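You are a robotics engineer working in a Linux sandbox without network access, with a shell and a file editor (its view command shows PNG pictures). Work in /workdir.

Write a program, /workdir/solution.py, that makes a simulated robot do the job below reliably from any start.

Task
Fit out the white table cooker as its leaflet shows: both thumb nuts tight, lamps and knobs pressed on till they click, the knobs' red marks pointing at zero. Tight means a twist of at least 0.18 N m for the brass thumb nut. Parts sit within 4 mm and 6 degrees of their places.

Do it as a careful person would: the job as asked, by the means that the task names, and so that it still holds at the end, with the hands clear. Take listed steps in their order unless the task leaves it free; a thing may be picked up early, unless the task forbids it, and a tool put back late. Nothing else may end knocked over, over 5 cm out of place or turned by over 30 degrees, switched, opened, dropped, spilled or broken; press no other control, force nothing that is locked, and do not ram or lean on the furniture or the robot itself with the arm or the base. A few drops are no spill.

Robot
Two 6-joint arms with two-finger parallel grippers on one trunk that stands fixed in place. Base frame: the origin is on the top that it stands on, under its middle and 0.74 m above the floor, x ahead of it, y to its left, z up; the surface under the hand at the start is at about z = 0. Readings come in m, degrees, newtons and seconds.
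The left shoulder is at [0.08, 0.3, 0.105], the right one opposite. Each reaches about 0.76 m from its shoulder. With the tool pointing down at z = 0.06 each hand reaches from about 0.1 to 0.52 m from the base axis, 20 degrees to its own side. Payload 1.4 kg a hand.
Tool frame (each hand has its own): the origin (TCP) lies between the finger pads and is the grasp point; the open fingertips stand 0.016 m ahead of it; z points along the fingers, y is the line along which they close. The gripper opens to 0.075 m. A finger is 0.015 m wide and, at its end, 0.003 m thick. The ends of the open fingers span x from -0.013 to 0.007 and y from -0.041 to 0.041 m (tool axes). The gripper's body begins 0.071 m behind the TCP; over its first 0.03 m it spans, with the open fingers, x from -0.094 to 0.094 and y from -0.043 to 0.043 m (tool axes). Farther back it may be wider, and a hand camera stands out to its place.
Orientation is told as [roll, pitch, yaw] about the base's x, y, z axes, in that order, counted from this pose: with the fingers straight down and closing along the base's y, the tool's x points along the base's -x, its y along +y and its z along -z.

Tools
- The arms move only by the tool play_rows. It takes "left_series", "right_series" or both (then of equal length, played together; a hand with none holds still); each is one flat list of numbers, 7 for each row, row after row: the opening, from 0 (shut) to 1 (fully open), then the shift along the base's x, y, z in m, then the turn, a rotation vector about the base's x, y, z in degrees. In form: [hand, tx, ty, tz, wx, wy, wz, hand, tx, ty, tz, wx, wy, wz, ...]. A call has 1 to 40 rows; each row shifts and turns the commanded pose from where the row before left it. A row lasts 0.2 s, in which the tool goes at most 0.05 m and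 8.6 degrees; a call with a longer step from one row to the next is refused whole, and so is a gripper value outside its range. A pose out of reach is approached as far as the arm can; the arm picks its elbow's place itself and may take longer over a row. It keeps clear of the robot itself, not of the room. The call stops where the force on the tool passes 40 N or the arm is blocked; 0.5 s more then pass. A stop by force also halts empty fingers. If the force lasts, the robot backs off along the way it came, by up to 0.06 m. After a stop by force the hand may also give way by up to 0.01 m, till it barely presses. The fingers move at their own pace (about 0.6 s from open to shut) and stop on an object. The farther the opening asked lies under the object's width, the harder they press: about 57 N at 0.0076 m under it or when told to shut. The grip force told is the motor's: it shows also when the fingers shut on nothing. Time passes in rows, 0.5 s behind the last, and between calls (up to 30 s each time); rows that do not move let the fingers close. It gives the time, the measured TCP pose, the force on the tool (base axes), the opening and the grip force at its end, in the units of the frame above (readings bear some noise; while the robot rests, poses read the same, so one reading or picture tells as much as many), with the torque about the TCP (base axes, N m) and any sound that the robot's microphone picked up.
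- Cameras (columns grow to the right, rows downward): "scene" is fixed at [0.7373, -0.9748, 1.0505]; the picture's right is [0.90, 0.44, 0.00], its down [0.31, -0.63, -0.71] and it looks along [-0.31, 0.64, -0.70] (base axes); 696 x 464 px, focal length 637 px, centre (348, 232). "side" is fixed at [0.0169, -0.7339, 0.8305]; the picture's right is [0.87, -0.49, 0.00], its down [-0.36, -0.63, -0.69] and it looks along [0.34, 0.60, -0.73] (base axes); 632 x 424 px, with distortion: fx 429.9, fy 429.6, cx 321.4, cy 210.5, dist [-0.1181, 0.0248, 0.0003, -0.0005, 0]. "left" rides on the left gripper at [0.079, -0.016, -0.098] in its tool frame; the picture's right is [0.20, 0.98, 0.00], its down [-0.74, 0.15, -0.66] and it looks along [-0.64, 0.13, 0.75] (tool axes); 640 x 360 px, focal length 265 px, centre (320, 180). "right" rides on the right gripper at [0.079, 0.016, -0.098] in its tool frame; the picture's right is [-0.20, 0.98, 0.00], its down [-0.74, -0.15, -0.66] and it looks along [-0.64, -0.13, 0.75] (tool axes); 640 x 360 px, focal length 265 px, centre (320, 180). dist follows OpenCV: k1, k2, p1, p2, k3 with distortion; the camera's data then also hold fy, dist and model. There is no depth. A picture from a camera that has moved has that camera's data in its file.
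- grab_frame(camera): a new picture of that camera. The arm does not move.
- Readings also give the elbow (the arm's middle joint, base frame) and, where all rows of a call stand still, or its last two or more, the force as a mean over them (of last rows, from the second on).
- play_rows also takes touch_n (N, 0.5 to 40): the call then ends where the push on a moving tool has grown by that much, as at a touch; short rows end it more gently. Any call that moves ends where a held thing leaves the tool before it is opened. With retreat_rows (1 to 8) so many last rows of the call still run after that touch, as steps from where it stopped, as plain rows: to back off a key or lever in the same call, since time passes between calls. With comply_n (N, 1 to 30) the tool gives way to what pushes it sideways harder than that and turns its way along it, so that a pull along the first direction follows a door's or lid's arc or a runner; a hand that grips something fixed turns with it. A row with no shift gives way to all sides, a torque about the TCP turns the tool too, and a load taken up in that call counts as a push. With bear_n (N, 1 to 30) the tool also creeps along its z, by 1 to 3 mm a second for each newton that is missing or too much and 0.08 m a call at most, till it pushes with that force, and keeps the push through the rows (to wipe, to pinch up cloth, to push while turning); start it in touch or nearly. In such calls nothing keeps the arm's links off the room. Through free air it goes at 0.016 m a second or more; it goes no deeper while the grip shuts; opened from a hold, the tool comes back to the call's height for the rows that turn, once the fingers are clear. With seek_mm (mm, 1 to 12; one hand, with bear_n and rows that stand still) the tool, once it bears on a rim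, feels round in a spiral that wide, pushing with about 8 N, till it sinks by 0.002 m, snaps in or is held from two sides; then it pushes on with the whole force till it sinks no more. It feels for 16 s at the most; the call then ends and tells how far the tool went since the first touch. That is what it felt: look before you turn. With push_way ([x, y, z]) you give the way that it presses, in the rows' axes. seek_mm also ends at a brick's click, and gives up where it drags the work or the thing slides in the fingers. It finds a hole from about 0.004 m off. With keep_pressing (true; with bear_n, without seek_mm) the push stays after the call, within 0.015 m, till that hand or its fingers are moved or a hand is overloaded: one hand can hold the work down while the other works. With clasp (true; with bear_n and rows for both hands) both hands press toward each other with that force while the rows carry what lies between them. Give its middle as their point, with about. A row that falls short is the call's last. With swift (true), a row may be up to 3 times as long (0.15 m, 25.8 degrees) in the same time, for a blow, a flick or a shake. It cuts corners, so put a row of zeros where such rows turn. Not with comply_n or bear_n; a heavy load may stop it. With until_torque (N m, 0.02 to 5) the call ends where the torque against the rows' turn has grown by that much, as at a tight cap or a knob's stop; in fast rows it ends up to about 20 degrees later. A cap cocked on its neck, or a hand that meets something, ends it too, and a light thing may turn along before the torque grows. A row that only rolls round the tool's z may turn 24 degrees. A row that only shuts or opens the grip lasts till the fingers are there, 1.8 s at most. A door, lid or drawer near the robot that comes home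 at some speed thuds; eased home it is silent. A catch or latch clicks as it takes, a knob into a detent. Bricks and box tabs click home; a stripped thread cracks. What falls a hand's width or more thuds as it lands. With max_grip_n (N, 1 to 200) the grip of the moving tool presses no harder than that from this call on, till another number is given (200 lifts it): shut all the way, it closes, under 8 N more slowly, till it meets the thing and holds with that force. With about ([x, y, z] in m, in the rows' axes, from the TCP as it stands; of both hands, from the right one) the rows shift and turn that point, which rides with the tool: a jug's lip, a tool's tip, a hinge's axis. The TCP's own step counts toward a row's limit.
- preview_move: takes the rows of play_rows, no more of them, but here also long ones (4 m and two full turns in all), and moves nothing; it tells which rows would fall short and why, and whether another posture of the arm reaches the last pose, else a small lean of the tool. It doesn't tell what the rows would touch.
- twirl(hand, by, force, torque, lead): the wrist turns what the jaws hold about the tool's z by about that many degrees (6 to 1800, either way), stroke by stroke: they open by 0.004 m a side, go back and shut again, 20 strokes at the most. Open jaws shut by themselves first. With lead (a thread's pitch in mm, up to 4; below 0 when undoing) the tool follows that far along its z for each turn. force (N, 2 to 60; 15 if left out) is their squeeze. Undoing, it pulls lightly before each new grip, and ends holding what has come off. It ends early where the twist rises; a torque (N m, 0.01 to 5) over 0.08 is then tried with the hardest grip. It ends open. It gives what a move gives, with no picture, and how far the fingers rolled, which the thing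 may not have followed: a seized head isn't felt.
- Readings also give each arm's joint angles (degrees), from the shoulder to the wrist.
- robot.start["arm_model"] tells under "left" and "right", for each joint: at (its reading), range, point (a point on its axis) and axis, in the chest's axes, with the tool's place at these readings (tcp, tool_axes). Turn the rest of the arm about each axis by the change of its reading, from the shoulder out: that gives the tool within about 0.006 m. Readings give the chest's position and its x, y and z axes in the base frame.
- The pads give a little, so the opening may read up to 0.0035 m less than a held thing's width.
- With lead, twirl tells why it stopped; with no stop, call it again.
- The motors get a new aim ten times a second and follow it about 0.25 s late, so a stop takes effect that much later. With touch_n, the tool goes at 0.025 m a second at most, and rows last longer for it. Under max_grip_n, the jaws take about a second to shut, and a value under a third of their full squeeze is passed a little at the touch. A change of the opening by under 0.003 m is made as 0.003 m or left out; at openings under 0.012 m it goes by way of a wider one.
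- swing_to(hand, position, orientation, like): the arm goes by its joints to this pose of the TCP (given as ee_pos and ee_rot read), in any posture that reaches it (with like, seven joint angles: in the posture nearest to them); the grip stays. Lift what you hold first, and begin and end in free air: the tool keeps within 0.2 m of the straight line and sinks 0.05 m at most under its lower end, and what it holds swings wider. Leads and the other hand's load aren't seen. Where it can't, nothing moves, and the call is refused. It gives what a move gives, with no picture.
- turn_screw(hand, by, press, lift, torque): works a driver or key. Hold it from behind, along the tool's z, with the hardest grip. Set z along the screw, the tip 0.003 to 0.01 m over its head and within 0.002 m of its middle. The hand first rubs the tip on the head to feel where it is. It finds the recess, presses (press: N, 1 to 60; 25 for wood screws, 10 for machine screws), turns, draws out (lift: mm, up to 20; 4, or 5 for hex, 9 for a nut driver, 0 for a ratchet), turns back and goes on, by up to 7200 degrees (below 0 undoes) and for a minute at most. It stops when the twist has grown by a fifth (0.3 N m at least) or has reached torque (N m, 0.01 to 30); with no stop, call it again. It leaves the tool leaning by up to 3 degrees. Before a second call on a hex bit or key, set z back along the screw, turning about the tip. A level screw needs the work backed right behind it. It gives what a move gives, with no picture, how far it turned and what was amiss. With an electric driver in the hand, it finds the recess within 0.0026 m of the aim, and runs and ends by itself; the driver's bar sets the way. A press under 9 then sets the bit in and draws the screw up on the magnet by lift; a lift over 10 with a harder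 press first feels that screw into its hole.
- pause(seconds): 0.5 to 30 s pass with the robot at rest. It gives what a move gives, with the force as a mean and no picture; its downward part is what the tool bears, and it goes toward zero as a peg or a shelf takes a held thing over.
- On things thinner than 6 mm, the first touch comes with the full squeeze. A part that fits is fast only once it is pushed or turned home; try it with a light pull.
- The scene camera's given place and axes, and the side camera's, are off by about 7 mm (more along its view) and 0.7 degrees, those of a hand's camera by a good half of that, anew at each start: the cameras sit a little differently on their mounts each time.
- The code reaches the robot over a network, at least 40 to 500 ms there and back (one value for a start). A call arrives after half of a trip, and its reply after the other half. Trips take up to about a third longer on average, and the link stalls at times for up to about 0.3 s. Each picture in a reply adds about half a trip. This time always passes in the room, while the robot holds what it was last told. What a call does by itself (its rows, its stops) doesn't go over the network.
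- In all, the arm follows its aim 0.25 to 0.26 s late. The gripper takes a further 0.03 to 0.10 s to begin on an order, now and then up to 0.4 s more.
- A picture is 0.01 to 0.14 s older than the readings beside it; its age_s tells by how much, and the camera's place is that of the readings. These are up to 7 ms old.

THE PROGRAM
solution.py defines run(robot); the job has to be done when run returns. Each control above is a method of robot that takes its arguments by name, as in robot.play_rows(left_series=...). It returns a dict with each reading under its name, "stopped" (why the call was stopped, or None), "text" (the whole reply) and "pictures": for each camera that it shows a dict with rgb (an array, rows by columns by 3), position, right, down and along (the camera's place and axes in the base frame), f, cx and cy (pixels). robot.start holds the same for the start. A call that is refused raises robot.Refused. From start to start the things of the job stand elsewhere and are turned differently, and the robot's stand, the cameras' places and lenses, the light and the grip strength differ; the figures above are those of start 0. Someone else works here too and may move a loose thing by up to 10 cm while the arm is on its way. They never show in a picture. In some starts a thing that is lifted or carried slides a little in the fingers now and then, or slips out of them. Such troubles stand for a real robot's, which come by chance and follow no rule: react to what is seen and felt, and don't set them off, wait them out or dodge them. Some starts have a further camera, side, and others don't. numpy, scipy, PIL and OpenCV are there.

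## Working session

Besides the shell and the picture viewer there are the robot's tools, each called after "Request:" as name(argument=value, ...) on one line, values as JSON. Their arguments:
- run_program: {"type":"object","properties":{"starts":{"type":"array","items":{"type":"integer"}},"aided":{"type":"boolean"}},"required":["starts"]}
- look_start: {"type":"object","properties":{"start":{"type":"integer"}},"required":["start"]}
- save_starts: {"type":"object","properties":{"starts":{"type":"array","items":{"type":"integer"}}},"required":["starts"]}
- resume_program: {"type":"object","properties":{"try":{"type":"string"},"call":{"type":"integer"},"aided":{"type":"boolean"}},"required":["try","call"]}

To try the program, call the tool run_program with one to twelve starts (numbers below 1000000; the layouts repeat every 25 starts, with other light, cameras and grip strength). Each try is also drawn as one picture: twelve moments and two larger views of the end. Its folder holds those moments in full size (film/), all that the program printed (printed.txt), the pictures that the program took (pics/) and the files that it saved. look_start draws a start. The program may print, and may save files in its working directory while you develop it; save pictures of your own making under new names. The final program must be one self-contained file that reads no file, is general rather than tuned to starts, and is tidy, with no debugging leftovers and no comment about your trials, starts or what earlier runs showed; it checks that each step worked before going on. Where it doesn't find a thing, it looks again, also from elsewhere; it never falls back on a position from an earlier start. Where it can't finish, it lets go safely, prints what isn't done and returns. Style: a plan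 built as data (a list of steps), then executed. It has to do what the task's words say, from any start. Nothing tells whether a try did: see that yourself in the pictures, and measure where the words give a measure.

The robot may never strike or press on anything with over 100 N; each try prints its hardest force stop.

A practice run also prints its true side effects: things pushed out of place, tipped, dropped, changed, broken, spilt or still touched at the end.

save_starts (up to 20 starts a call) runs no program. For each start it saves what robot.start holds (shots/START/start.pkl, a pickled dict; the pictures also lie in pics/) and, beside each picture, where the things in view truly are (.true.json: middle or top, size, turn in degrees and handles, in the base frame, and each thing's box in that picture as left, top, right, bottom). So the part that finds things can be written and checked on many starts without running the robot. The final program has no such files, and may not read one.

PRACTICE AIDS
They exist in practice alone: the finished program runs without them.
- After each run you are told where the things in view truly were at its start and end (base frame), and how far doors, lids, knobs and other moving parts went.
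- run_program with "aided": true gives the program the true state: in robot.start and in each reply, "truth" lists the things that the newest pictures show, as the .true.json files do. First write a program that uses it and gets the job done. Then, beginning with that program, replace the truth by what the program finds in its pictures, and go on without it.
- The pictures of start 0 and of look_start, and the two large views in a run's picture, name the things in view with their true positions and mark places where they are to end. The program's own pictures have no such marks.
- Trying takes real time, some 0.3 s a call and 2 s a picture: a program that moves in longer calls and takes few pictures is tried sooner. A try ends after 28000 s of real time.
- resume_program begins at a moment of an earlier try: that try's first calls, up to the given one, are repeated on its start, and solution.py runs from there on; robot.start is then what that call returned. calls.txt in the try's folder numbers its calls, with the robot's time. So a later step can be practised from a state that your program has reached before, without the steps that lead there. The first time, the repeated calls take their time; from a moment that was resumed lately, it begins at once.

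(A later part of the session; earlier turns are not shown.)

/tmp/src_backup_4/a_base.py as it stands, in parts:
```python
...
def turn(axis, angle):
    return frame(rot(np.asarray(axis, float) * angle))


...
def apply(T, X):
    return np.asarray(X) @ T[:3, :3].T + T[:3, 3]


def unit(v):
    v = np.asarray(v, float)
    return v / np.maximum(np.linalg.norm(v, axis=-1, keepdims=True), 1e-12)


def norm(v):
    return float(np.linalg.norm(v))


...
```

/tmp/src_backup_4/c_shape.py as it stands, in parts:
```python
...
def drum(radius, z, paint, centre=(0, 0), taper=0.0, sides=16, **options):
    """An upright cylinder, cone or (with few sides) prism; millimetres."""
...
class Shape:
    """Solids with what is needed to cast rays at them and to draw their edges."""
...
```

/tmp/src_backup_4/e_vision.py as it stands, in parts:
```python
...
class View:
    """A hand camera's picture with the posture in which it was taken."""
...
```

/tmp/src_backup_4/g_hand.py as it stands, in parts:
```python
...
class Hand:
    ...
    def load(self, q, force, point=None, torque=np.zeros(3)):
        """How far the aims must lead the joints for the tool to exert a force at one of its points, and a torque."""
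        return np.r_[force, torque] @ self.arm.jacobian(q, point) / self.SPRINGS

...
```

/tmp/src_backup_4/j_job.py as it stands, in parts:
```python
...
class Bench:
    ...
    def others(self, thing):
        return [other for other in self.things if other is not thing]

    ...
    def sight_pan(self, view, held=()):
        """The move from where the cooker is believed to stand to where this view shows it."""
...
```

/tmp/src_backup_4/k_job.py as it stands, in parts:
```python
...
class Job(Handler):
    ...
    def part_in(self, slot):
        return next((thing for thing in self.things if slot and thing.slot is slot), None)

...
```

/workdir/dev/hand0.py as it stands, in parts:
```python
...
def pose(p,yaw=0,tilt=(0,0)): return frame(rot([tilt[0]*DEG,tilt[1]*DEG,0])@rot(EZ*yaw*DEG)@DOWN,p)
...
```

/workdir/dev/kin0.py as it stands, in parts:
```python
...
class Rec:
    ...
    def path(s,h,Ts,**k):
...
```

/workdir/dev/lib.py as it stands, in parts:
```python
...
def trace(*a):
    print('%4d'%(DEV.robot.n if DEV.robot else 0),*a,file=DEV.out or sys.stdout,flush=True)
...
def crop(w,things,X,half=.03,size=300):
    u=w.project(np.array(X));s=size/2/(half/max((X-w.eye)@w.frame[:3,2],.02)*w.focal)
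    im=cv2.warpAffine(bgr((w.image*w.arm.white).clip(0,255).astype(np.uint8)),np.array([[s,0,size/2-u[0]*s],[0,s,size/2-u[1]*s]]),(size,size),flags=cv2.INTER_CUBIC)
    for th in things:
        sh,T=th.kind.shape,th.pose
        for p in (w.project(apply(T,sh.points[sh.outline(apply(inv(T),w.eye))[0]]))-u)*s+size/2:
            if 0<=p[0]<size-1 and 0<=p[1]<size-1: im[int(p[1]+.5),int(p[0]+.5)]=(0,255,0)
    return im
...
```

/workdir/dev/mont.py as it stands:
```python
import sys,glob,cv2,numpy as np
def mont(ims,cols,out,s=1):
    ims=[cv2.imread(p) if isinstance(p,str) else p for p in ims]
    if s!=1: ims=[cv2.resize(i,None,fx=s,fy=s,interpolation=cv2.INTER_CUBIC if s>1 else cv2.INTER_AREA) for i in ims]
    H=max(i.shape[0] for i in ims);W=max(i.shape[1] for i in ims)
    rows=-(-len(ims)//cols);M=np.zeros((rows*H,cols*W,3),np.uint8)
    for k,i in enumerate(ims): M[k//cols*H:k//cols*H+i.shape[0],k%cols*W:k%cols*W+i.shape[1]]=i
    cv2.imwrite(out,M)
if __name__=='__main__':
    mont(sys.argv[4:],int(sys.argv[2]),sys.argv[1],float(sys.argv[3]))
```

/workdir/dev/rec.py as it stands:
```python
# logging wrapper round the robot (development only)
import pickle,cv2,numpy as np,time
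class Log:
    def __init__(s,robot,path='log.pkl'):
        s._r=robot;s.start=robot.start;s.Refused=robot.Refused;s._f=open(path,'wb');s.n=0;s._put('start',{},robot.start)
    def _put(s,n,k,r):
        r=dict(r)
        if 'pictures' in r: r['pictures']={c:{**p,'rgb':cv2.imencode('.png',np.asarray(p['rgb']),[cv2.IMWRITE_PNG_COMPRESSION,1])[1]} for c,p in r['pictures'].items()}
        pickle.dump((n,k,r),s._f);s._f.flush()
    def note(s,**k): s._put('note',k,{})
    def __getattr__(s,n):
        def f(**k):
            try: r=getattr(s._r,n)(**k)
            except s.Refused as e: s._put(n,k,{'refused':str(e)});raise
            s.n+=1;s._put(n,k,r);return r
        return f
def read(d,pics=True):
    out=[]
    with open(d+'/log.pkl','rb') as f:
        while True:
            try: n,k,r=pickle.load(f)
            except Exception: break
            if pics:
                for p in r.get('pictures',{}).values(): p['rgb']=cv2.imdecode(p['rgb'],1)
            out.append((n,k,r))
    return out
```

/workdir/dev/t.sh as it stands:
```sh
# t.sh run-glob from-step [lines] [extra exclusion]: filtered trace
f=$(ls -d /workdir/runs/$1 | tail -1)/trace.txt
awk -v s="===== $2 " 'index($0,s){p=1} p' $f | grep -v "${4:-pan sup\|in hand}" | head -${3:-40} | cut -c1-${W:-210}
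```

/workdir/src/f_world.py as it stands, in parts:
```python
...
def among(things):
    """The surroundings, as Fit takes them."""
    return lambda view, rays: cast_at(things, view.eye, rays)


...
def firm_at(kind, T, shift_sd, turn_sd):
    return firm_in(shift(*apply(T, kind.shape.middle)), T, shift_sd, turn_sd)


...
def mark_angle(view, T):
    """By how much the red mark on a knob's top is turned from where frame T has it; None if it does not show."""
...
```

```bash
cd /workdir; export OMP_NUM_THREADS=1; cat > dev/r3.py <<'E'
# knob model variants against recorded views of seated knobs
from lib import *
import rec
D=[]
if not os.path.exists('/tmp/kv.pkl'):
  for d in ('017_start76','017_start82','017_start87'):
    d='/workdir/runs/'+d;job,_=pickle.load(open(d+'/ck_end.pkl','rb'));L=[e for e in rec.read(d,False) if 'refused' not in e[2]]
    n0=[int(l.split()[0]) for l in open(d+'/trace.txt') if '===== 24' in l or '===== 27' in l]
    for n,(name,k,r) in enumerate(L):
        last={**last,**r} if n else r
        if name!='grab_frame': continue
        for slot,m in zip(KNOB_SLOTS,n0):
            if not m<=n<m+32: continue
            h=[h for h in job.hands if h.name==k['camera']][0];p=dict(r['pictures'][h.name]);p['rgb']=cv2.imdecode(p['rgb'],1)
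            v=View(h.arm,p,np.zeros(6),last[h.name+'_grip_width']);seen=job.sight_pan(v);th=job.part_in(slot)
            if norm(th.middle-v.eye)>.2: continue
            T=seen@job.pan.pose@slot.place;a=mark_angle(v,T)
            if a is not None: D.append((d[-2:]+slot.name[0],v,T@turn(EZ,a),job.others(th)))
  pickle.dump(D,open('/tmp/kv.pkl','wb'))
D=pickle.load(open('/tmp/kv.pkl','rb'))
def test(label,solids):
    sh=Shape(solids);R=collections.defaultdict(list)
    for key,v,T,oth in D:
        f=Fit(sh,T,[v],firm_at(KNOB,T,[3*MM,3*MM,4*MM],[.3*DEG,.3*DEG,12*DEG]),(4,3,2,2),among(oth));g=gap(f.pose,T)
        R[key].append([*g[:3]/MM,g[5]/DEG,f.support,g[:3]@unit(v.eye-T[:3,3])/MM])
    A=np.vstack(list(R.values()));S=np.vstack([np.array(r)-np.mean(r,0) for r in R.values()])
    print('%-34s'%label,'mean',A.mean(0).round(2),'scatter',S.std(0)[:4].round(2),flush=True)
def knob(r=16.8,h=16.8,taper=.4,f=0,mh=17,mw=1.4,fz=None,lo=0):
    body=[drum(r,(lo,h-(fz or f)),'white',taper=taper,sides=24)]+([drum(r-taper,(h-(fz or f),h),'white',taper=f,sides=24)] if f else [])
    return body+[box((-16,-1.7),(-mw,mw),(mh-.2,mh),'red'),box((-r-.2,-14),(-mw,mw),(5,16),'red')]
for a in eval(sys.argv[1]): test(str(a),knob(**a))
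print(len(D))
if len(sys.argv)>2: cv2.imwrite('v/a.png',np.vstack([np.hstack([crop(v,[],apply(T,[0,0,.009]),.026,450) for _,v,T,_ in D[k::7][:3]]) for k in (0,2)]))
E
python3 dev/r3.py "[{},dict(mh=17.5),dict(mh=18),dict(r=17,taper=0,h=17,f=1,mh=17.2),dict(r=17,taper=0,h=17,f=1,mh=18),dict(r=17,taper=0,h=16,mh=17.2),dict(r=17,taper=0,h=17,mh=18.5)]" 1
```

```text
{}                                 mean [-0.47 -0.23 -1.07 -0.72  0.82 -0.54] scatter [0.6  0.53 0.55 2.41]
{'mh': 17.5}                       mean [-0.45 -0.26 -1.16 -0.18  0.85 -0.63] scatter [0.55 0.49 0.48 1.46]
{'mh': 18}                         mean [-0.42 -0.27 -1.22  0.18  0.85 -0.7 ] scatter [0.55 0.45 0.67 0.85]
{'r': 17, 'taper': 0, 'h': 17, 'f': 1, 'mh': 17.2} mean [-0.16 -0.27 -2.29 -0.01  0.79 -2.1 ] scatter [0.44 0.52 0.48 1.88]
{'r': 17, 'taper': 0, 'h': 17, 'f': 1, 'mh': 18} mean [-0.21 -0.3  -2.33  0.3   0.8  -2.13] scatter [0.43 0.56 0.47 0.78]
{'r': 17, 'taper': 0, 'h': 16, 'mh': 17.2} mean [-0.24 -0.23 -2.14 -0.12  0.84 -1.88] scatter [0.44 0.44 0.54 1.93]
{'r': 17, 'taper': 0, 'h': 17, 'mh': 18.5} mean [-0.05  0.   -3.68  0.12  0.84 -3.55] scatter [0.75 0.88 0.91 1.46]
41
```

View /workdir/v/a.png

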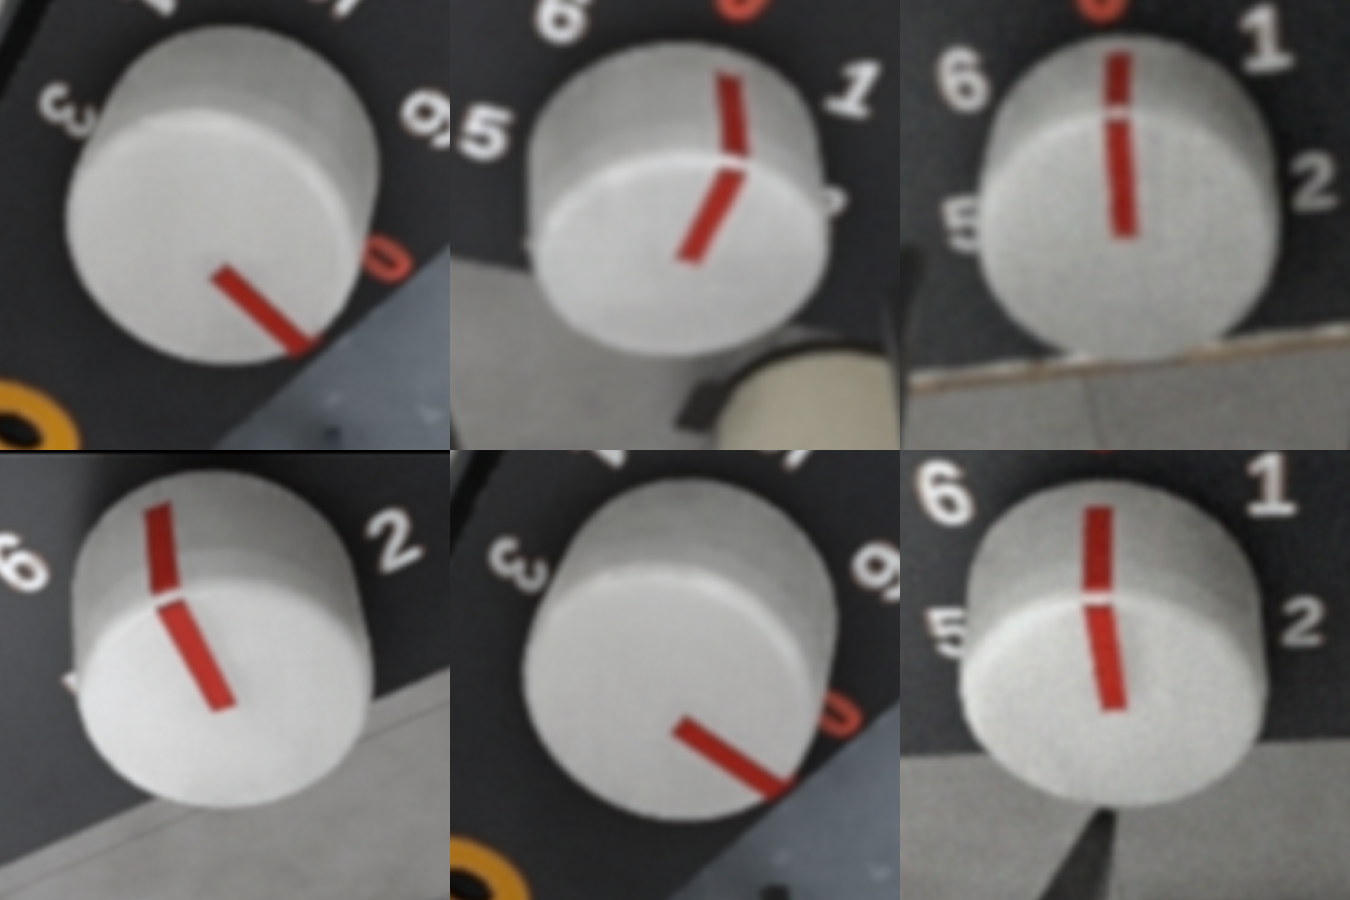

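```bash
cd /workdir; export OMP_NUM_THREADS=1; sed -i 's/def knob(r=16.8,h=16.8,taper=.4,f=0,mh=17,mw=1.4,fz=None,lo=0)/def knob(r=16.8,h=16.8,taper=.4,f=0,mh=17,mw=1.4,fz=None,lo=0,s=(5,16),e=(-16,-1.7))/; s/box((-16,-1.7),/box(e,/; s/(-mw,mw),(5,16),/(-mw,mw),s,/' dev/r3.py; python3 dev/r3.py "[dict(r=r,taper=t,h=h,mh=mh,s=(4,mh-1.6),mw=1.45) for r,t in ((16.8,.4),(16.8,.2),(17,.6),(16.9,.4)) for h,mh in ((16,17.2),(16.4,17.5),(16.4,17.9))]"
```

```text
{'r': 16.8, 'taper': 0.4, 'h': 16, 'mh': 17.2, 's': (4, 15.6), 'mw': 1.45} mean [-0.56 -0.37 -0.04  0.15  0.89  0.57] scatter [0.71 0.7  0.51 0.77]
{'r': 16.8, 'taper': 0.4, 'h': 16.4, 'mh': 17.5, 's': (4, 15.9), 'mw': 1.45} mean [-0.48 -0.33 -0.66  0.16  0.88 -0.09] scatter [0.6  0.57 0.49 0.82]
{'r': 16.8, 'taper': 0.4, 'h': 16.4, 'mh': 17.9, 's': (4, 16.299999999999997), 'mw': 1.45} mean [-0.48 -0.33 -0.7   0.37  0.89 -0.13] scatter [0.58 0.57 0.51 0.53]
{'r': 16.8, 'taper': 0.2, 'h': 16, 'mh': 17.2, 's': (4, 15.6), 'mw': 1.45} mean [-0.49 -0.35 -0.6   0.07  0.88 -0.07] scatter [0.59 0.52 0.48 1.09]
{'r': 16.8, 'taper': 0.2, 'h': 16.4, 'mh': 17.5, 's': (4, 15.9), 'mw': 1.45} mean [-0.42 -0.29 -1.26  0.09  0.88 -0.77] scatter [0.5  0.4  0.45 1.14]
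{'r': 16.8, 'taper': 0.2, 'h': 16.4, 'mh': 17.9, 's': (4, 16.299999999999997), 'mw': 1.45} mean [-0.4  -0.29 -1.31  0.31  0.89 -0.82] scatter [0.48 0.41 0.45 0.46]
{'r': 17, 'taper': 0.6, 'h': 16, 'mh': 17.2, 's': (4, 15.6), 'mw': 1.45} mean [-0.46 -0.33 -0.47  0.16  0.89 -0.02] scatter [0.56 0.48 0.51 0.66]
{'r': 17, 'taper': 0.6, 'h': 16.4, 'mh': 17.5, 's': (4, 15.9), 'mw': 1.45} mean [-0.38 -0.29 -1.09  0.22  0.88 -0.7 ] scatter [0.48 0.39 0.48 0.7 ]
{'r': 17, 'taper': 0.6, 'h': 16.4, 'mh': 17.9, 's': (4, 16.299999999999997), 'mw': 1.45} mean [-0.37 -0.29 -1.14  0.51  0.88 -0.74] scatter [0.47 0.4  0.49 0.8 ]
{'r': 16.9, 'taper': 0.4, 'h': 16, 'mh': 17.2, 's': (4, 15.6), 'mw': 1.45} mean [-0.47 -0.32 -0.54  0.11  0.89 -0.04] scatter [0.57 0.5  0.48 0.79]
{'r': 16.9, 'taper': 0.4, 'h': 16.4, 'mh': 17.5, 's': (4, 15.9), 'mw': 1.45} mean [-0.4  -0.28 -1.17  0.13  0.88 -0.71] scatter [0.49 0.41 0.45 0.89]
{'r': 16.9, 'taper': 0.4, 'h': 16.4, 'mh': 17.9, 's': (4, 16.299999999999997), 'mw': 1.45} mean [-0.38 -0.27 -1.21  0.35  0.89 -0.76] scatter [0.48 0.42 0.46 0.49]
41
```

```bash
cd /workdir; W=220 sh dev/t.sh 017_start88 15 60 "pan sup"; grep -n "===== 15\|===== 17" runs/017_start8[189]/trace.txt | head
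```

```text
 110 ===== 15 tighten right thumb nut try 1 t 241 real 417
 113 straddle right 245 tilt 0 [0.1 -0.0 3.3 | -0.1 -0.5 0.1]
 115 stroke 0 [0.0, -0.11, 0.06] [0.9, 0.6, 3.0] grip 14.0 [-0.3 1.8 -1.0 | 0.1 0.5 0.8]
 119 stroke 1 [-0.01, 0.12, 0.05] [1.6, -0.5, 1.4] grip 11.9 [-0.1 3.2 -0.3 | 0.6 0.1 0.5]
 123 stroke 2 [0.0, 0.03, -0.01] [0.7, -0.1, 1.4] grip 8.0 [-0.1 3.3 -1.2 | 0.5 0.1 0.6]
 127 stroke 3 [0.01, 0.01, 0.06] [1.2, -0.9, 2.5] grip 9.6 [-0.4 2.1 -1.6 | 0.4 0.3 0.2]
 131 stroke 4 [-0.03, 0.03, 0.07] [1.1, 1.3, 1.2] grip 13.4 [-0.3 2.5 -1.1 | 0.2 0.5 0.3]
 135 stroke 5 [-0.06, 0.03, 0.08] [1.8, 0.7, 0.9] grip 9.2 [-0.4 2.2 -1.1 | 0.3 0.4 0.3]
 139 stroke 6 [0.0, 0.04, -0.01] [1.8, 0.3, 2.3] grip 11.3 [-0.4 1.8 -1.4 | 0.2 0.2 -0.1]
 143 stroke 7 [0.01, 0.06, -0.01] [2.5, 0.0, 1.5] grip 12.4 [-0.2 2.2 -1.4 | 0.3 -0.0 0.4]
 147 stroke 8 [-0.01, -0.04, 0.02] [1.0, -0.7, 1.2] grip 10.7 [-0.7 2.0 -2.1 | 0.1 0.1 0.2]
 151 TROUBLE the right arm was stopped: stopped in row 16 (right hand): the held thing left the tool; the commanded pose is now the measured one 
 151 ===== 15 tighten right thumb nut try 2 t 422 real 637
 157 straddle right 245 tilt 0 [-0.4 0.2 1.1 | 0.1 0.3 0.2]
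 159 TROUBLE the right arm was stopped: stopped in row 22 (right hand): the held thing left the tool; the commanded pose is now the measured one 
 159 ===== 15 tighten right thumb nut try 3 t 440 real 656
 165 straddle right 245 tilt 0 [0.4 0.3 1.2 | 0.2 -0.1 0.1]
 167 TROUBLE the right arm was stopped: stopped in row 17 (right hand): the held thing left the tool; the commanded pose is now the measured one 
 167 ===== 15 tighten right thumb nut try 4 t 459 real 676
 173 straddle right 245 tilt 0 [0.3 -0.1 2.6 | 0.0 0.0 -0.0]
 175 TROUBLE the right arm was stopped: stopped in row 21 (right hand): the held thing left the tool; the commanded pose is now the measured one 
 175 ===== 15 tighten right thumb nut try 5 t 478 real 696
 180 straddle right 245 tilt 0 [0.8 -0.2 1.2 | 0.2 -0.2 0.1]
 182 TROUBLE the right arm was stopped: stopped in row 17 (right hand): the held thing left the tool; the commanded pose is now the measured one 
 182 ===== 15 tighten right thumb nut try 6 t 495 real 721
 187 straddle right 245 tilt 0 [-0.0 2.2 1.9 | 0.2 0.2 0.3]
 189 TROUBLE the right arm was stopped: stopped in row 18 (right hand): the held thing left the tool; the commanded pose is now the measured one 
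 189 ===== 15 tighten right thumb nut try 7 t 511 real 746
 195 straddle right 245 tilt 0 [-0.2 -1.2 -0.2 | 0.1 0.0 -0.1]
 197 TROUBLE the right arm was stopped: stopped in row 17 (right hand): the held thing left the tool; the commanded pose is now the measured one 
 197 ===== 15 tighten right thumb nut try 8 t 528 real 769
 203 straddle right 245 tilt 0 [-0.0 -0.4 1.8 | 0.1 0.0 -0.1]
 205 TROUBLE the right arm was stopped: stopped in row 20 (right hand): the held thing left the tool; the commanded pose is now the measured one 
 205 ===== 15 tighten right thumb nut try 9 t 545 real 791
 210 straddle right 245 tilt 0 [-0.4 1.9 1.8 | 0.1 -0.0 0.6]
 212 TROUBLE the right arm was stopped: stopped in row 12 (right hand): the held thing left the tool; the commanded pose is now the measured one 
 212 ===== 15 tighten right thumb nut try 10 t 560 real 809
 218 straddle right 245 tilt 0 [-0.5 2.7 -0.4 | 0.0 -0.1 0.5]
 220 TROUBLE the right arm was stopped: stopped in row 11 (right hand): the held thing left the tool; the commanded pose is now the measured one 
 220 ===== 15 tighten right thumb nut try 11 t 576 real 827
 225 straddle right 245 tilt 0 [0.0 -0.8 1.1 | 0.1 -0.1 -0.3]
 227 TROUBLE the right arm was stopped: stopped in row 17 (right hand): the held thing left the tool; the commanded pose is now the measured one 
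 227 ===== 15 tighten right thumb nut try 12 t 590 real 846
 232 straddle right 245 tilt 0 [0.9 -0.4 2.8 | 0.3 -0.2 -0.1]
 234 TROUBLE the right arm was stopped: stopped in row 17 (right hand): the held thing left the tool; the commanded pose is now the measured one 
 238 ===== end
runs/017_start81/trace.txt:67: 121 ===== 15 tighten right thumb nut try 1 t 248 real 452
runs/017_start81/trace.txt:80: 162 ===== 15 tighten right thumb nut try 2 t 418 real 664
runs/017_start81/trace.txt:84: 169 ===== 15 tighten right thumb nut try 3 t 435 real 682
runs/017_start81/trace.txt:88: 176 ===== 15 tighten right thumb nut try 4 t 448 real 697
runs/017_start81/trace.txt:92: 184 ===== 15 tighten right thumb nut try 5 t 464 real 714
runs/017_start81/trace.txt:96: 191 ===== 15 tighten right thumb nut try 6 t 478 real 730
runs/017_start81/trace.txt:100: 198 ===== 15 tighten right thumb nut try 7 t 492 real 750
runs/017_start81/trace.txt:104: 205 ===== 15 tighten right thumb nut try 8 t 505 real 771
runs/017_start81/trace.txt:108: 213 ===== 15 tighten right thumb nut try 9 t 521 real 794
runs/017_start81/trace.txt:112: 220 ===== 15 tighten right thumb nut try 10 t 536 real 815
```

```bash
cd /workdir; W=220 sh dev/t.sh 017_start89 14 110 "pan sup\|in hand"
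```

```text
  85 ===== 14 fit right thumb nut try 1 t 182 real 346
  85 plan thumb nut ['-9.00 right', '0.82 left'] tilt 45
  88 track thumb nut sup 0.89/0.89 n 95 mean 2.4 merit 1.11 moved [-1.7 2.7 -0.3 | 0.1 0.1 2.2] #7
  89 grip off [-0.4 -0.8 0.7 | 0.1 0.1 0.3]
  90 width 23.2 of 26.0 force 28 [-0.0 -0.8 1.1 | 0.1 0.1 0.2]
  92 track thumb nut sup 0.67/0.43 n 51 mean 2.8 merit 0.94 moved [-0.1 0.6 -0.6 | 2.6 1.4 0.9] #8
  92 goal quality 0.99
  94 track thumb nut sup 0.23/0.87 n 35 mean 2.4 merit 1.05 moved [-2.6 1.4 -3.0 | 4.0 5.4 -1.2] #9
  96 dab 0 hover [ 0.1 -1.2 -0.5] aim [0. 0.] landed [ 1.  -0.5  1. ] [-0.4 -0.   0.1] [-1.3, -0.3, 0.5]
  97 PAN WIDER sup 0.40 -> 0.48 [0.4 -0.3 0.8 | -0.3 0.0 0.5] #10
  97 track thumb nut sup 0.33/0.84 n 36 mean 2.4 merit 1.02 moved [-2.4 1.1 -3.2 | 3.9 5.3 -1.4] #11
  97 seen [0.5 -1.4 9.5 | -0.5 -0.0 -0.0] high 9.6 early 0 
  99 dab 1 hover [ 0.2 -0.7  2. ] aim [0.   0.25] landed [-1.5  0.9  0.4] [-0.   0.3 -0.3] [-0.6, 0.4, 1.1]
 101 dab 2 hover [-2.7  1.7  3.3] aim [0.   0.25] landed [0.6 1.  0.5] [-0.3 -0.2 -0.1] [-2.0, 2.7, -1.3]
 103 dab 3 hover [0.7 1.2 4.1] aim [-0.25 -0.25] landed [-0.7 -1.   3.7] [-1.  -0.1 -0.6] [-0.2, 0.2, 0.4]
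 105 dab 4 hover [-0.9 -0.6  5.6] aim [0. 0.] landed [-2.1  0.2  0.4] [-0.8  0.1 -0.4] [-1.8, 2.1, -0.5]
 107 dab 5 hover [-2.2  0.5  5.5] aim [0. 0.] landed [-0.3 -0.4  2.8] [-0.9 -0.4 -0.5] [0.3, 0.6, 0.8]
 109 dab 6 hover [ 0.4 -0.1  5.8] aim [0.75 0.  ] landed [ 0.  -0.   0.8] [-0.9 -0.3 -0.6] [0.1, 0.0, -0.6]
 110 track thumb nut sup 0.31/0.82 n 36 mean 2.4 merit 1.00 moved [-2.4 1.0 -3.2 | 3.9 5.3 -1.4] #12
 110 seen [-1.0 -0.3 9.4 | -0.8 -0.6 -0.6] high 9.6 early 0 
 112 dab 7 hover [-0.7  0.1  4.3] aim [0.75 0.  ] landed [ 0.2 -1.3  4.2] [-1.5 -1.2 -0.4] [-0.3, -0.9, 0.6]
 114 dab 8 hover [ 0.1 -1.4  4.2] aim [0.75 0.25] landed [1.6 1.3 3. ] [-0.9 -1.6  0.2] [0.8, 0.1, -0.1]
 116 dab 9 hover [2.  1.1 4.6] aim [0.5 0. ] landed [ 1.  -0.1  4.2] [-1.5 -1.6 -0.2] [0.2, -0.4, 0.9]
 118 dab 10 hover [0.5 0.5 3.7] aim [0.25 0.5 ] landed [0.2 0.1 2.1] [-1.2 -1.4 -0.4] [-1.0, 0.7, -0.8]
 120 dab 11 hover [ 0.5 -0.1  4.6] aim [-0.25  1.25] landed [-0.3  1.7  1.6] [-1.  -1.3 -0. ] [-1.1, 1.6, 0.1]
 122 dab 12 hover [-0.7  2.2  1.3] aim [ 1.25 -0.75] landed [ 2.  -0.8  4.6] [-1.7 -1.9 -0.1] [0.2, 0.0, -0.6]
 123 track thumb nut sup 0.30/0.85 n 36 mean 2.5 merit 1.05 moved [-2.3 0.9 -3.3 | 3.4 5.3 -1.1] #13
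 123 seen [3.6 -0.4 12.8 | -2.2 -1.7 0.4] high 13.4 early 0 
 125 dab 13 hover [-0.8 -1.6 16.9] aim [-0.75 -0.5 ] landed [-0.8  0.2 -0. ] [-0.2  0.1  0. ] [-0.1, -0.7, 1.1]
 127 dab 14 hover [-0.1  0.2  0.2] aim [-1.   -1.25] landed [-0.9 -1.3  0.2] [-0.7  0.2 -0.1] [0.0, 0.7, 0.9]
 129 dab 15 hover [-1.6 -1.3  0.8] aim [0.   1.25] landed [0.6 1.2 0.2] [-0.1 -0.4  0.5] [-0.7, 1.9, 1.7]
 131 dab 16 hover [ 0.2  1.1 -0.2] aim [-0.75  1.5 ] landed [-0.1  0.8  0.5] [-0.2 -0.3  0.5] [0.0, 0.3, 1.0]
 133 dab 17 hover [0.  1.  0.1] aim [ 0.  -1.5] landed [-0.4 -1.  -0.1] [-0.5 -0.3 -0.1] [-2.0, 2.6, 0.6]
 135 dab 18 hover [0.3 0.2 0.2] aim [-0.75  2.  ] landed [-0.6 -0.  -0.3] [-0.5 -0.4  0.1] [-1.1, 1.9, -0.6]
 136 track thumb nut sup 0.35/0.83 n 36 mean 2.4 merit 1.02 moved [-2.5 1.1 -3.2 | 4.0 5.5 -1.4] #14
 136 seen [-1.1 0.3 8.9 | 0.2 -0.3 -0.3] high 9.0 early 0 
 138 dab 19 hover [-0.7  0.6  0.9] aim [ 0.25 -1.5 ] landed [1.6 0.4 0.6] [-0.4 -0.6  0.4] [-1.3, 2.1, 0.8]
 140 dab 20 hover [1.3 0.6 0.9] aim [ 0.25 -1.5 ] landed [-0.  -1.9  1. ] [-0.9 -0.5 -0.1] [-0.3, 1.4, 0.7]
 142 dab 21 hover [-0.5 -2.2  0.8] aim [ 0.75 -1.  ] landed [ 0.6 -0.3  0.9] [-0.6 -0.8  0.3] [-1.5, 0.2, 0.1]
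 144 dab 22 hover [ 1.1 -0.2  0.7] aim [ 1.25 -1.75] landed [ 0.5 -1.3  0.8] [-0.6 -0.8  0.1] [-2.2, 2.1, 0.8]
 146 dab 23 hover [ 1.5 -0.8  1.8] aim [ 1.75 -1.75] landed [ 2.1 -2.2  1.1] [-1.1 -1.2  0.1] [0.7, 0.3, 0.3]
 148 dab 24 hover [ 0.9 -2.8  1.5] aim [-1.5 -2. ] landed [-1.6 -1.3  0.8] [-1.  -0.7  0. ] [-0.4, 1.0, 0.8]
 149 track thumb nut sup 0.40/0.85 n 36 mean 2.4 merit 1.04 moved [-2.4 1.0 -3.2 | 3.8 5.5 -1.3] #15
 149 seen [-1.0 -0.2 9.2 | -1.2 -0.9 0.2] high 9.6 early 0 
 151 dab 25 hover [-0.2  0.7  2.2] aim [-0.25 -1.5 ] landed [-0.5 -1.3  0.7] [-1.5 -1.1 -0.4] [-0.3, 1.8, 2.0]
 153 dab 26 hover [-0.1 -1.   0.6] aim [ 0.5  -1.75] landed [ 0.3 -2.1  0.8] [-1.6 -1.4 -0.4] [0.3, -0.1, 0.9]
 155 dab 27 hover [ 1.  -1.3  3.3] aim [-2.   -0.25] landed [-2.5 -0.8  1. ] [-1.6 -1.1 -0.6] [0.6, 0.5, 1.3]
 157 dab 28 hover [-2.4 -0.9  1.1] aim [-2.   0.5] landed [-1.5  0.1  0.7] [-1.7 -1.5 -0.2] [-0.3, 0.5, 1.4]
 159 dab 29 hover [-0.9  0.8  3.7] aim [ 1.   -1.25] landed [-0.  -0.7  0.7] [-1.9 -2.1 -0.1] [-0.5, 1.5, 0.9]
 161 dab 30 hover [ 0.1 -0.8  0.8] aim [ 1.5 -1.5] landed [ 1.7 -1.2  0.8] [-2.  -2.7 -0.2] [-1.3, 2.0, 1.7]
 162 track thumb nut sup 0.34/0.85 n 36 mean 2.2 merit 1.01 moved [-2.4 1.0 -3.3 | 4.0 5.6 -1.4] #16
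 162 seen [1.7 -1.2 9.1 | -1.8 -2.5 -0.2] high 9.8 early 0 
 164 dab 31 hover [ 2.  -1.2  0.5] aim [-1.25 -1.75] landed [-0.1 -2.2  1. ] [-2.1 -2.  -0.4] [0.6, -0.1, 1.5]
 164 stopover 1.0 [ 0.334 -0.154  0.008]
 169 track thumb nut sup 0.76/0.75 n 83 mean 4.3 merit 1.18 moved [0.4 -2.0 -0.1 | 0.0 0.1 2.7] #17
 176 inspect thumb nut (np.float64(0.79), '[1.8 0.2 -0.0 | 0.2 -0.1 159.0]', array([-0., -0.,  1.])) ['#18', '#19', '#20']
 182 rescan [ 0.434 -0.181] missing [] ['#21', '#22', '#23']
 182 TROUBLE the part does not go into its place 
 182 ===== 14 fit right thumb nut try 2 t 351 real 586
 182 plan thumb nut ['1.49 right', '0.62 left'] tilt 0
 184 track thumb nut sup 0.87/0.87 n 82 mean 3.5 merit 1.22 moved [0.1 -0.2 -0.1 | 0.0 0.0 -0.6] #24
 185 grip off [-1.4 1.9 0.7 | -0.3 0.2 -0.4]
 186 width 24.4 of 26.0 force 27 [-1.2 1.6 1.4 | -0.3 0.1 -0.2]
 188 track thumb nut sup 0.83/0.83 n 50 mean 2.9 merit 1.11 moved [-0.1 -0.3 -0.6 | -1.4 0.5 -0.5] #25
 188 goal quality 1.5
 190 track thumb nut sup 0.83/0.83 n 50 mean 2.4 merit 1.07 moved [0.0 0.4 -0.3 | 1.4 -0.3 -1.0] #26
 192 dab 0 hover [-0.  -0.3  6.6] aim [0. 0.] landed [-0.2 -0.2 -6.2] [-0.2  0.8  0.1] [-0.2, -0.3, 0.0]
 194 track thumb nut sup 0.61/0.58 n 50 mean 2.4 merit 0.85 moved [-0.0 0.2 -0.5 | 0.6 -0.1 -0.2] #27
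 194 seen [0.1 0.2 0.1 | -0.5 0.5 0.7] high 0.2 early 0 IN
 197 track thumb nut sup 0.79/0.79 n 82 mean 4.2 merit 1.20 moved [0.1 0.0 -0.4 | -0.0 0.0 0.2] #28
 197 CHECK right thumb nut [0.1 0.0 -0.4 | -0.0 0.0 0.2]
 197 ===== 15 tighten right thumb nut try 1 t 376 real 616
 200 straddle right 250 tilt 0 [1.1 -0.7 2.0 | 0.2 -0.1 -0.2]
 202 stroke 0 [-0.08, -0.08, 0.05] [1.0, -0.5, 0.5] grip 8.7 [0.8 0.6 -2.2 | 0.1 -0.0 0.2]
 206 stroke 1 [0.0, -0.08, 0.02] [1.6, -0.7, 0.6] grip 14.4 [0.3 -1.6 -2.7 | -0.5 -0.1 0.6]
 210 stroke 2 [0.0, -0.02, 0.03] [0.7, -0.8, 1.9] grip 9.8 [0.3 -1.8 -1.8 | -0.7 0.0 0.7]
 214 stroke 3 [0.02, -0.05, 0.03] [0.5, -1.0, 2.9] grip 13.3 [0.1 -2.0 -1.6 | -0.5 -0.1 0.3]
 218 stroke 4 [0.02, 0.05, 0.06] [-0.1, -0.4, 1.1] grip 12.5 [0.4 -2.2 -2.3 | -0.7 -0.2 0.3]
 222 stroke 5 [0.06, 0.01, 0.01] [1.4, -1.7, 1.9] grip 8.2 [-0.1 -3.5 -1.6 | -0.8 -0.1 0.3]
 226 stroke 6 [0.0, -0.01, -0.01] [1.2, -0.8, 1.9] grip 14.3 [0.2 -3.0 -1.1 | -0.7 -0.2 0.5]
 230 stroke 7 [-0.02, -0.03, 0.05] [1.6, -0.4, 2.4] grip 8.3 [0.4 -2.3 -2.3 | -0.9 -0.2 0.7]
 234 stroke 8 [-0.03, -0.12, 0.09] [-0.7, -0.6, 2.0] grip 13.7 [0.5 -1.9 -2.5 | -0.9 -0.0 1.0]
 238 TROUBLE the right arm was stopped: stopped in row 20 (right hand): the held thing left the tool; the commanded pose is now the measured one 
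 238 ===== 15 tighten right thumb nut try 2 t 554 real 865
 243 straddle right 250 tilt 0 [0.5 -1.9 0.3 | 0.1 -0.2 -0.2]
 245 TROUBLE the right arm was stopped: stopped in row 21 (right hand): the held thing left the tool; the commanded pose is now the measured one 
 245 ===== 15 tighten right thumb nut try 3 t 570 real 892
 251 straddle right 250 tilt 0 [1.0 0.0 -0.3 | -0.0 0.2 0.1]
 253 TROUBLE the right arm was stopped: stopped in row 16 (right hand): the held thing left the tool; the commanded pose is now the measured one 
 253 ===== 15 tighten right thumb nut try 4 t 586 real 918
 258 straddle right 250 tilt 0 [1.0 0.0 2.3 | 0.0 -0.2 0.1]
 260 TROUBLE the right arm was stopped: stopped in row 26 (right hand): the held thing left the tool; the commanded pose is now the measured one 
 260 ===== 15 tighten right thumb nut try 5 t 602 real 944
 266 straddle right 250 tilt 0 [0.1 -0.9 0.9 | 0.0 -0.3 -0.2]
 268 TROUBLE the right arm was stopped: stopped in row 21 (right hand): the held thing left the tool; the commanded pose is now the measured one 
 268 ===== 15 tighten right thumb nut try 6 t 622 real 975
 273 straddle right 250 tilt 0 [0.9 0.3 0.6 | -0.1 -0.3 -0.0]
 275 TROUBLE the right arm was stopped: stopped in row 21 (right hand): the held thing left the tool; the commanded pose is now the measured one 
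 275 ===== 15 tighten right thumb nut try 7 t 638 real 1000
 280 straddle right 250 tilt 0 [-0.6 -1.2 0.5 | -0.1 0.0 -0.2]
 282 TROUBLE the right arm was stopped: stopped in row 16 (right hand): the held thing left the tool; the commanded pose is now the measured one 
 282 ===== 15 tighten right thumb nut try 8 t 653 real 1024
 287 straddle right 250 tilt 0 [0.4 0.1 1.7 | 0.2 -0.3 -0.1]
 289 TROUBLE the right arm was stopped: stopped in row 15 (right hand): the held thing left the tool; the commanded pose is now the measured one 
 289 ===== 15 tighten right thumb nut try 9 t 667 real 1046
 294 straddle right 250 tilt 0 [1.2 0.3 2.3 | 0.2 -0.0 0.1]
 296 TROUBLE the right arm was stopped: stopped in row 21 (right hand): the held thing left the tool; the commanded pose is now the measured one 
 296 ===== 15 tighten right thumb nut try 10 t 683 real 1072
 301 straddle right 250 tilt 0 [0.8 0.5 1.3 | 0.1 -0.2 -0.0]
 303 TROUBLE the right arm was stopped: stopped in row 16 (right hand): the held thing left the tool; the commanded pose is now the measured one 
```

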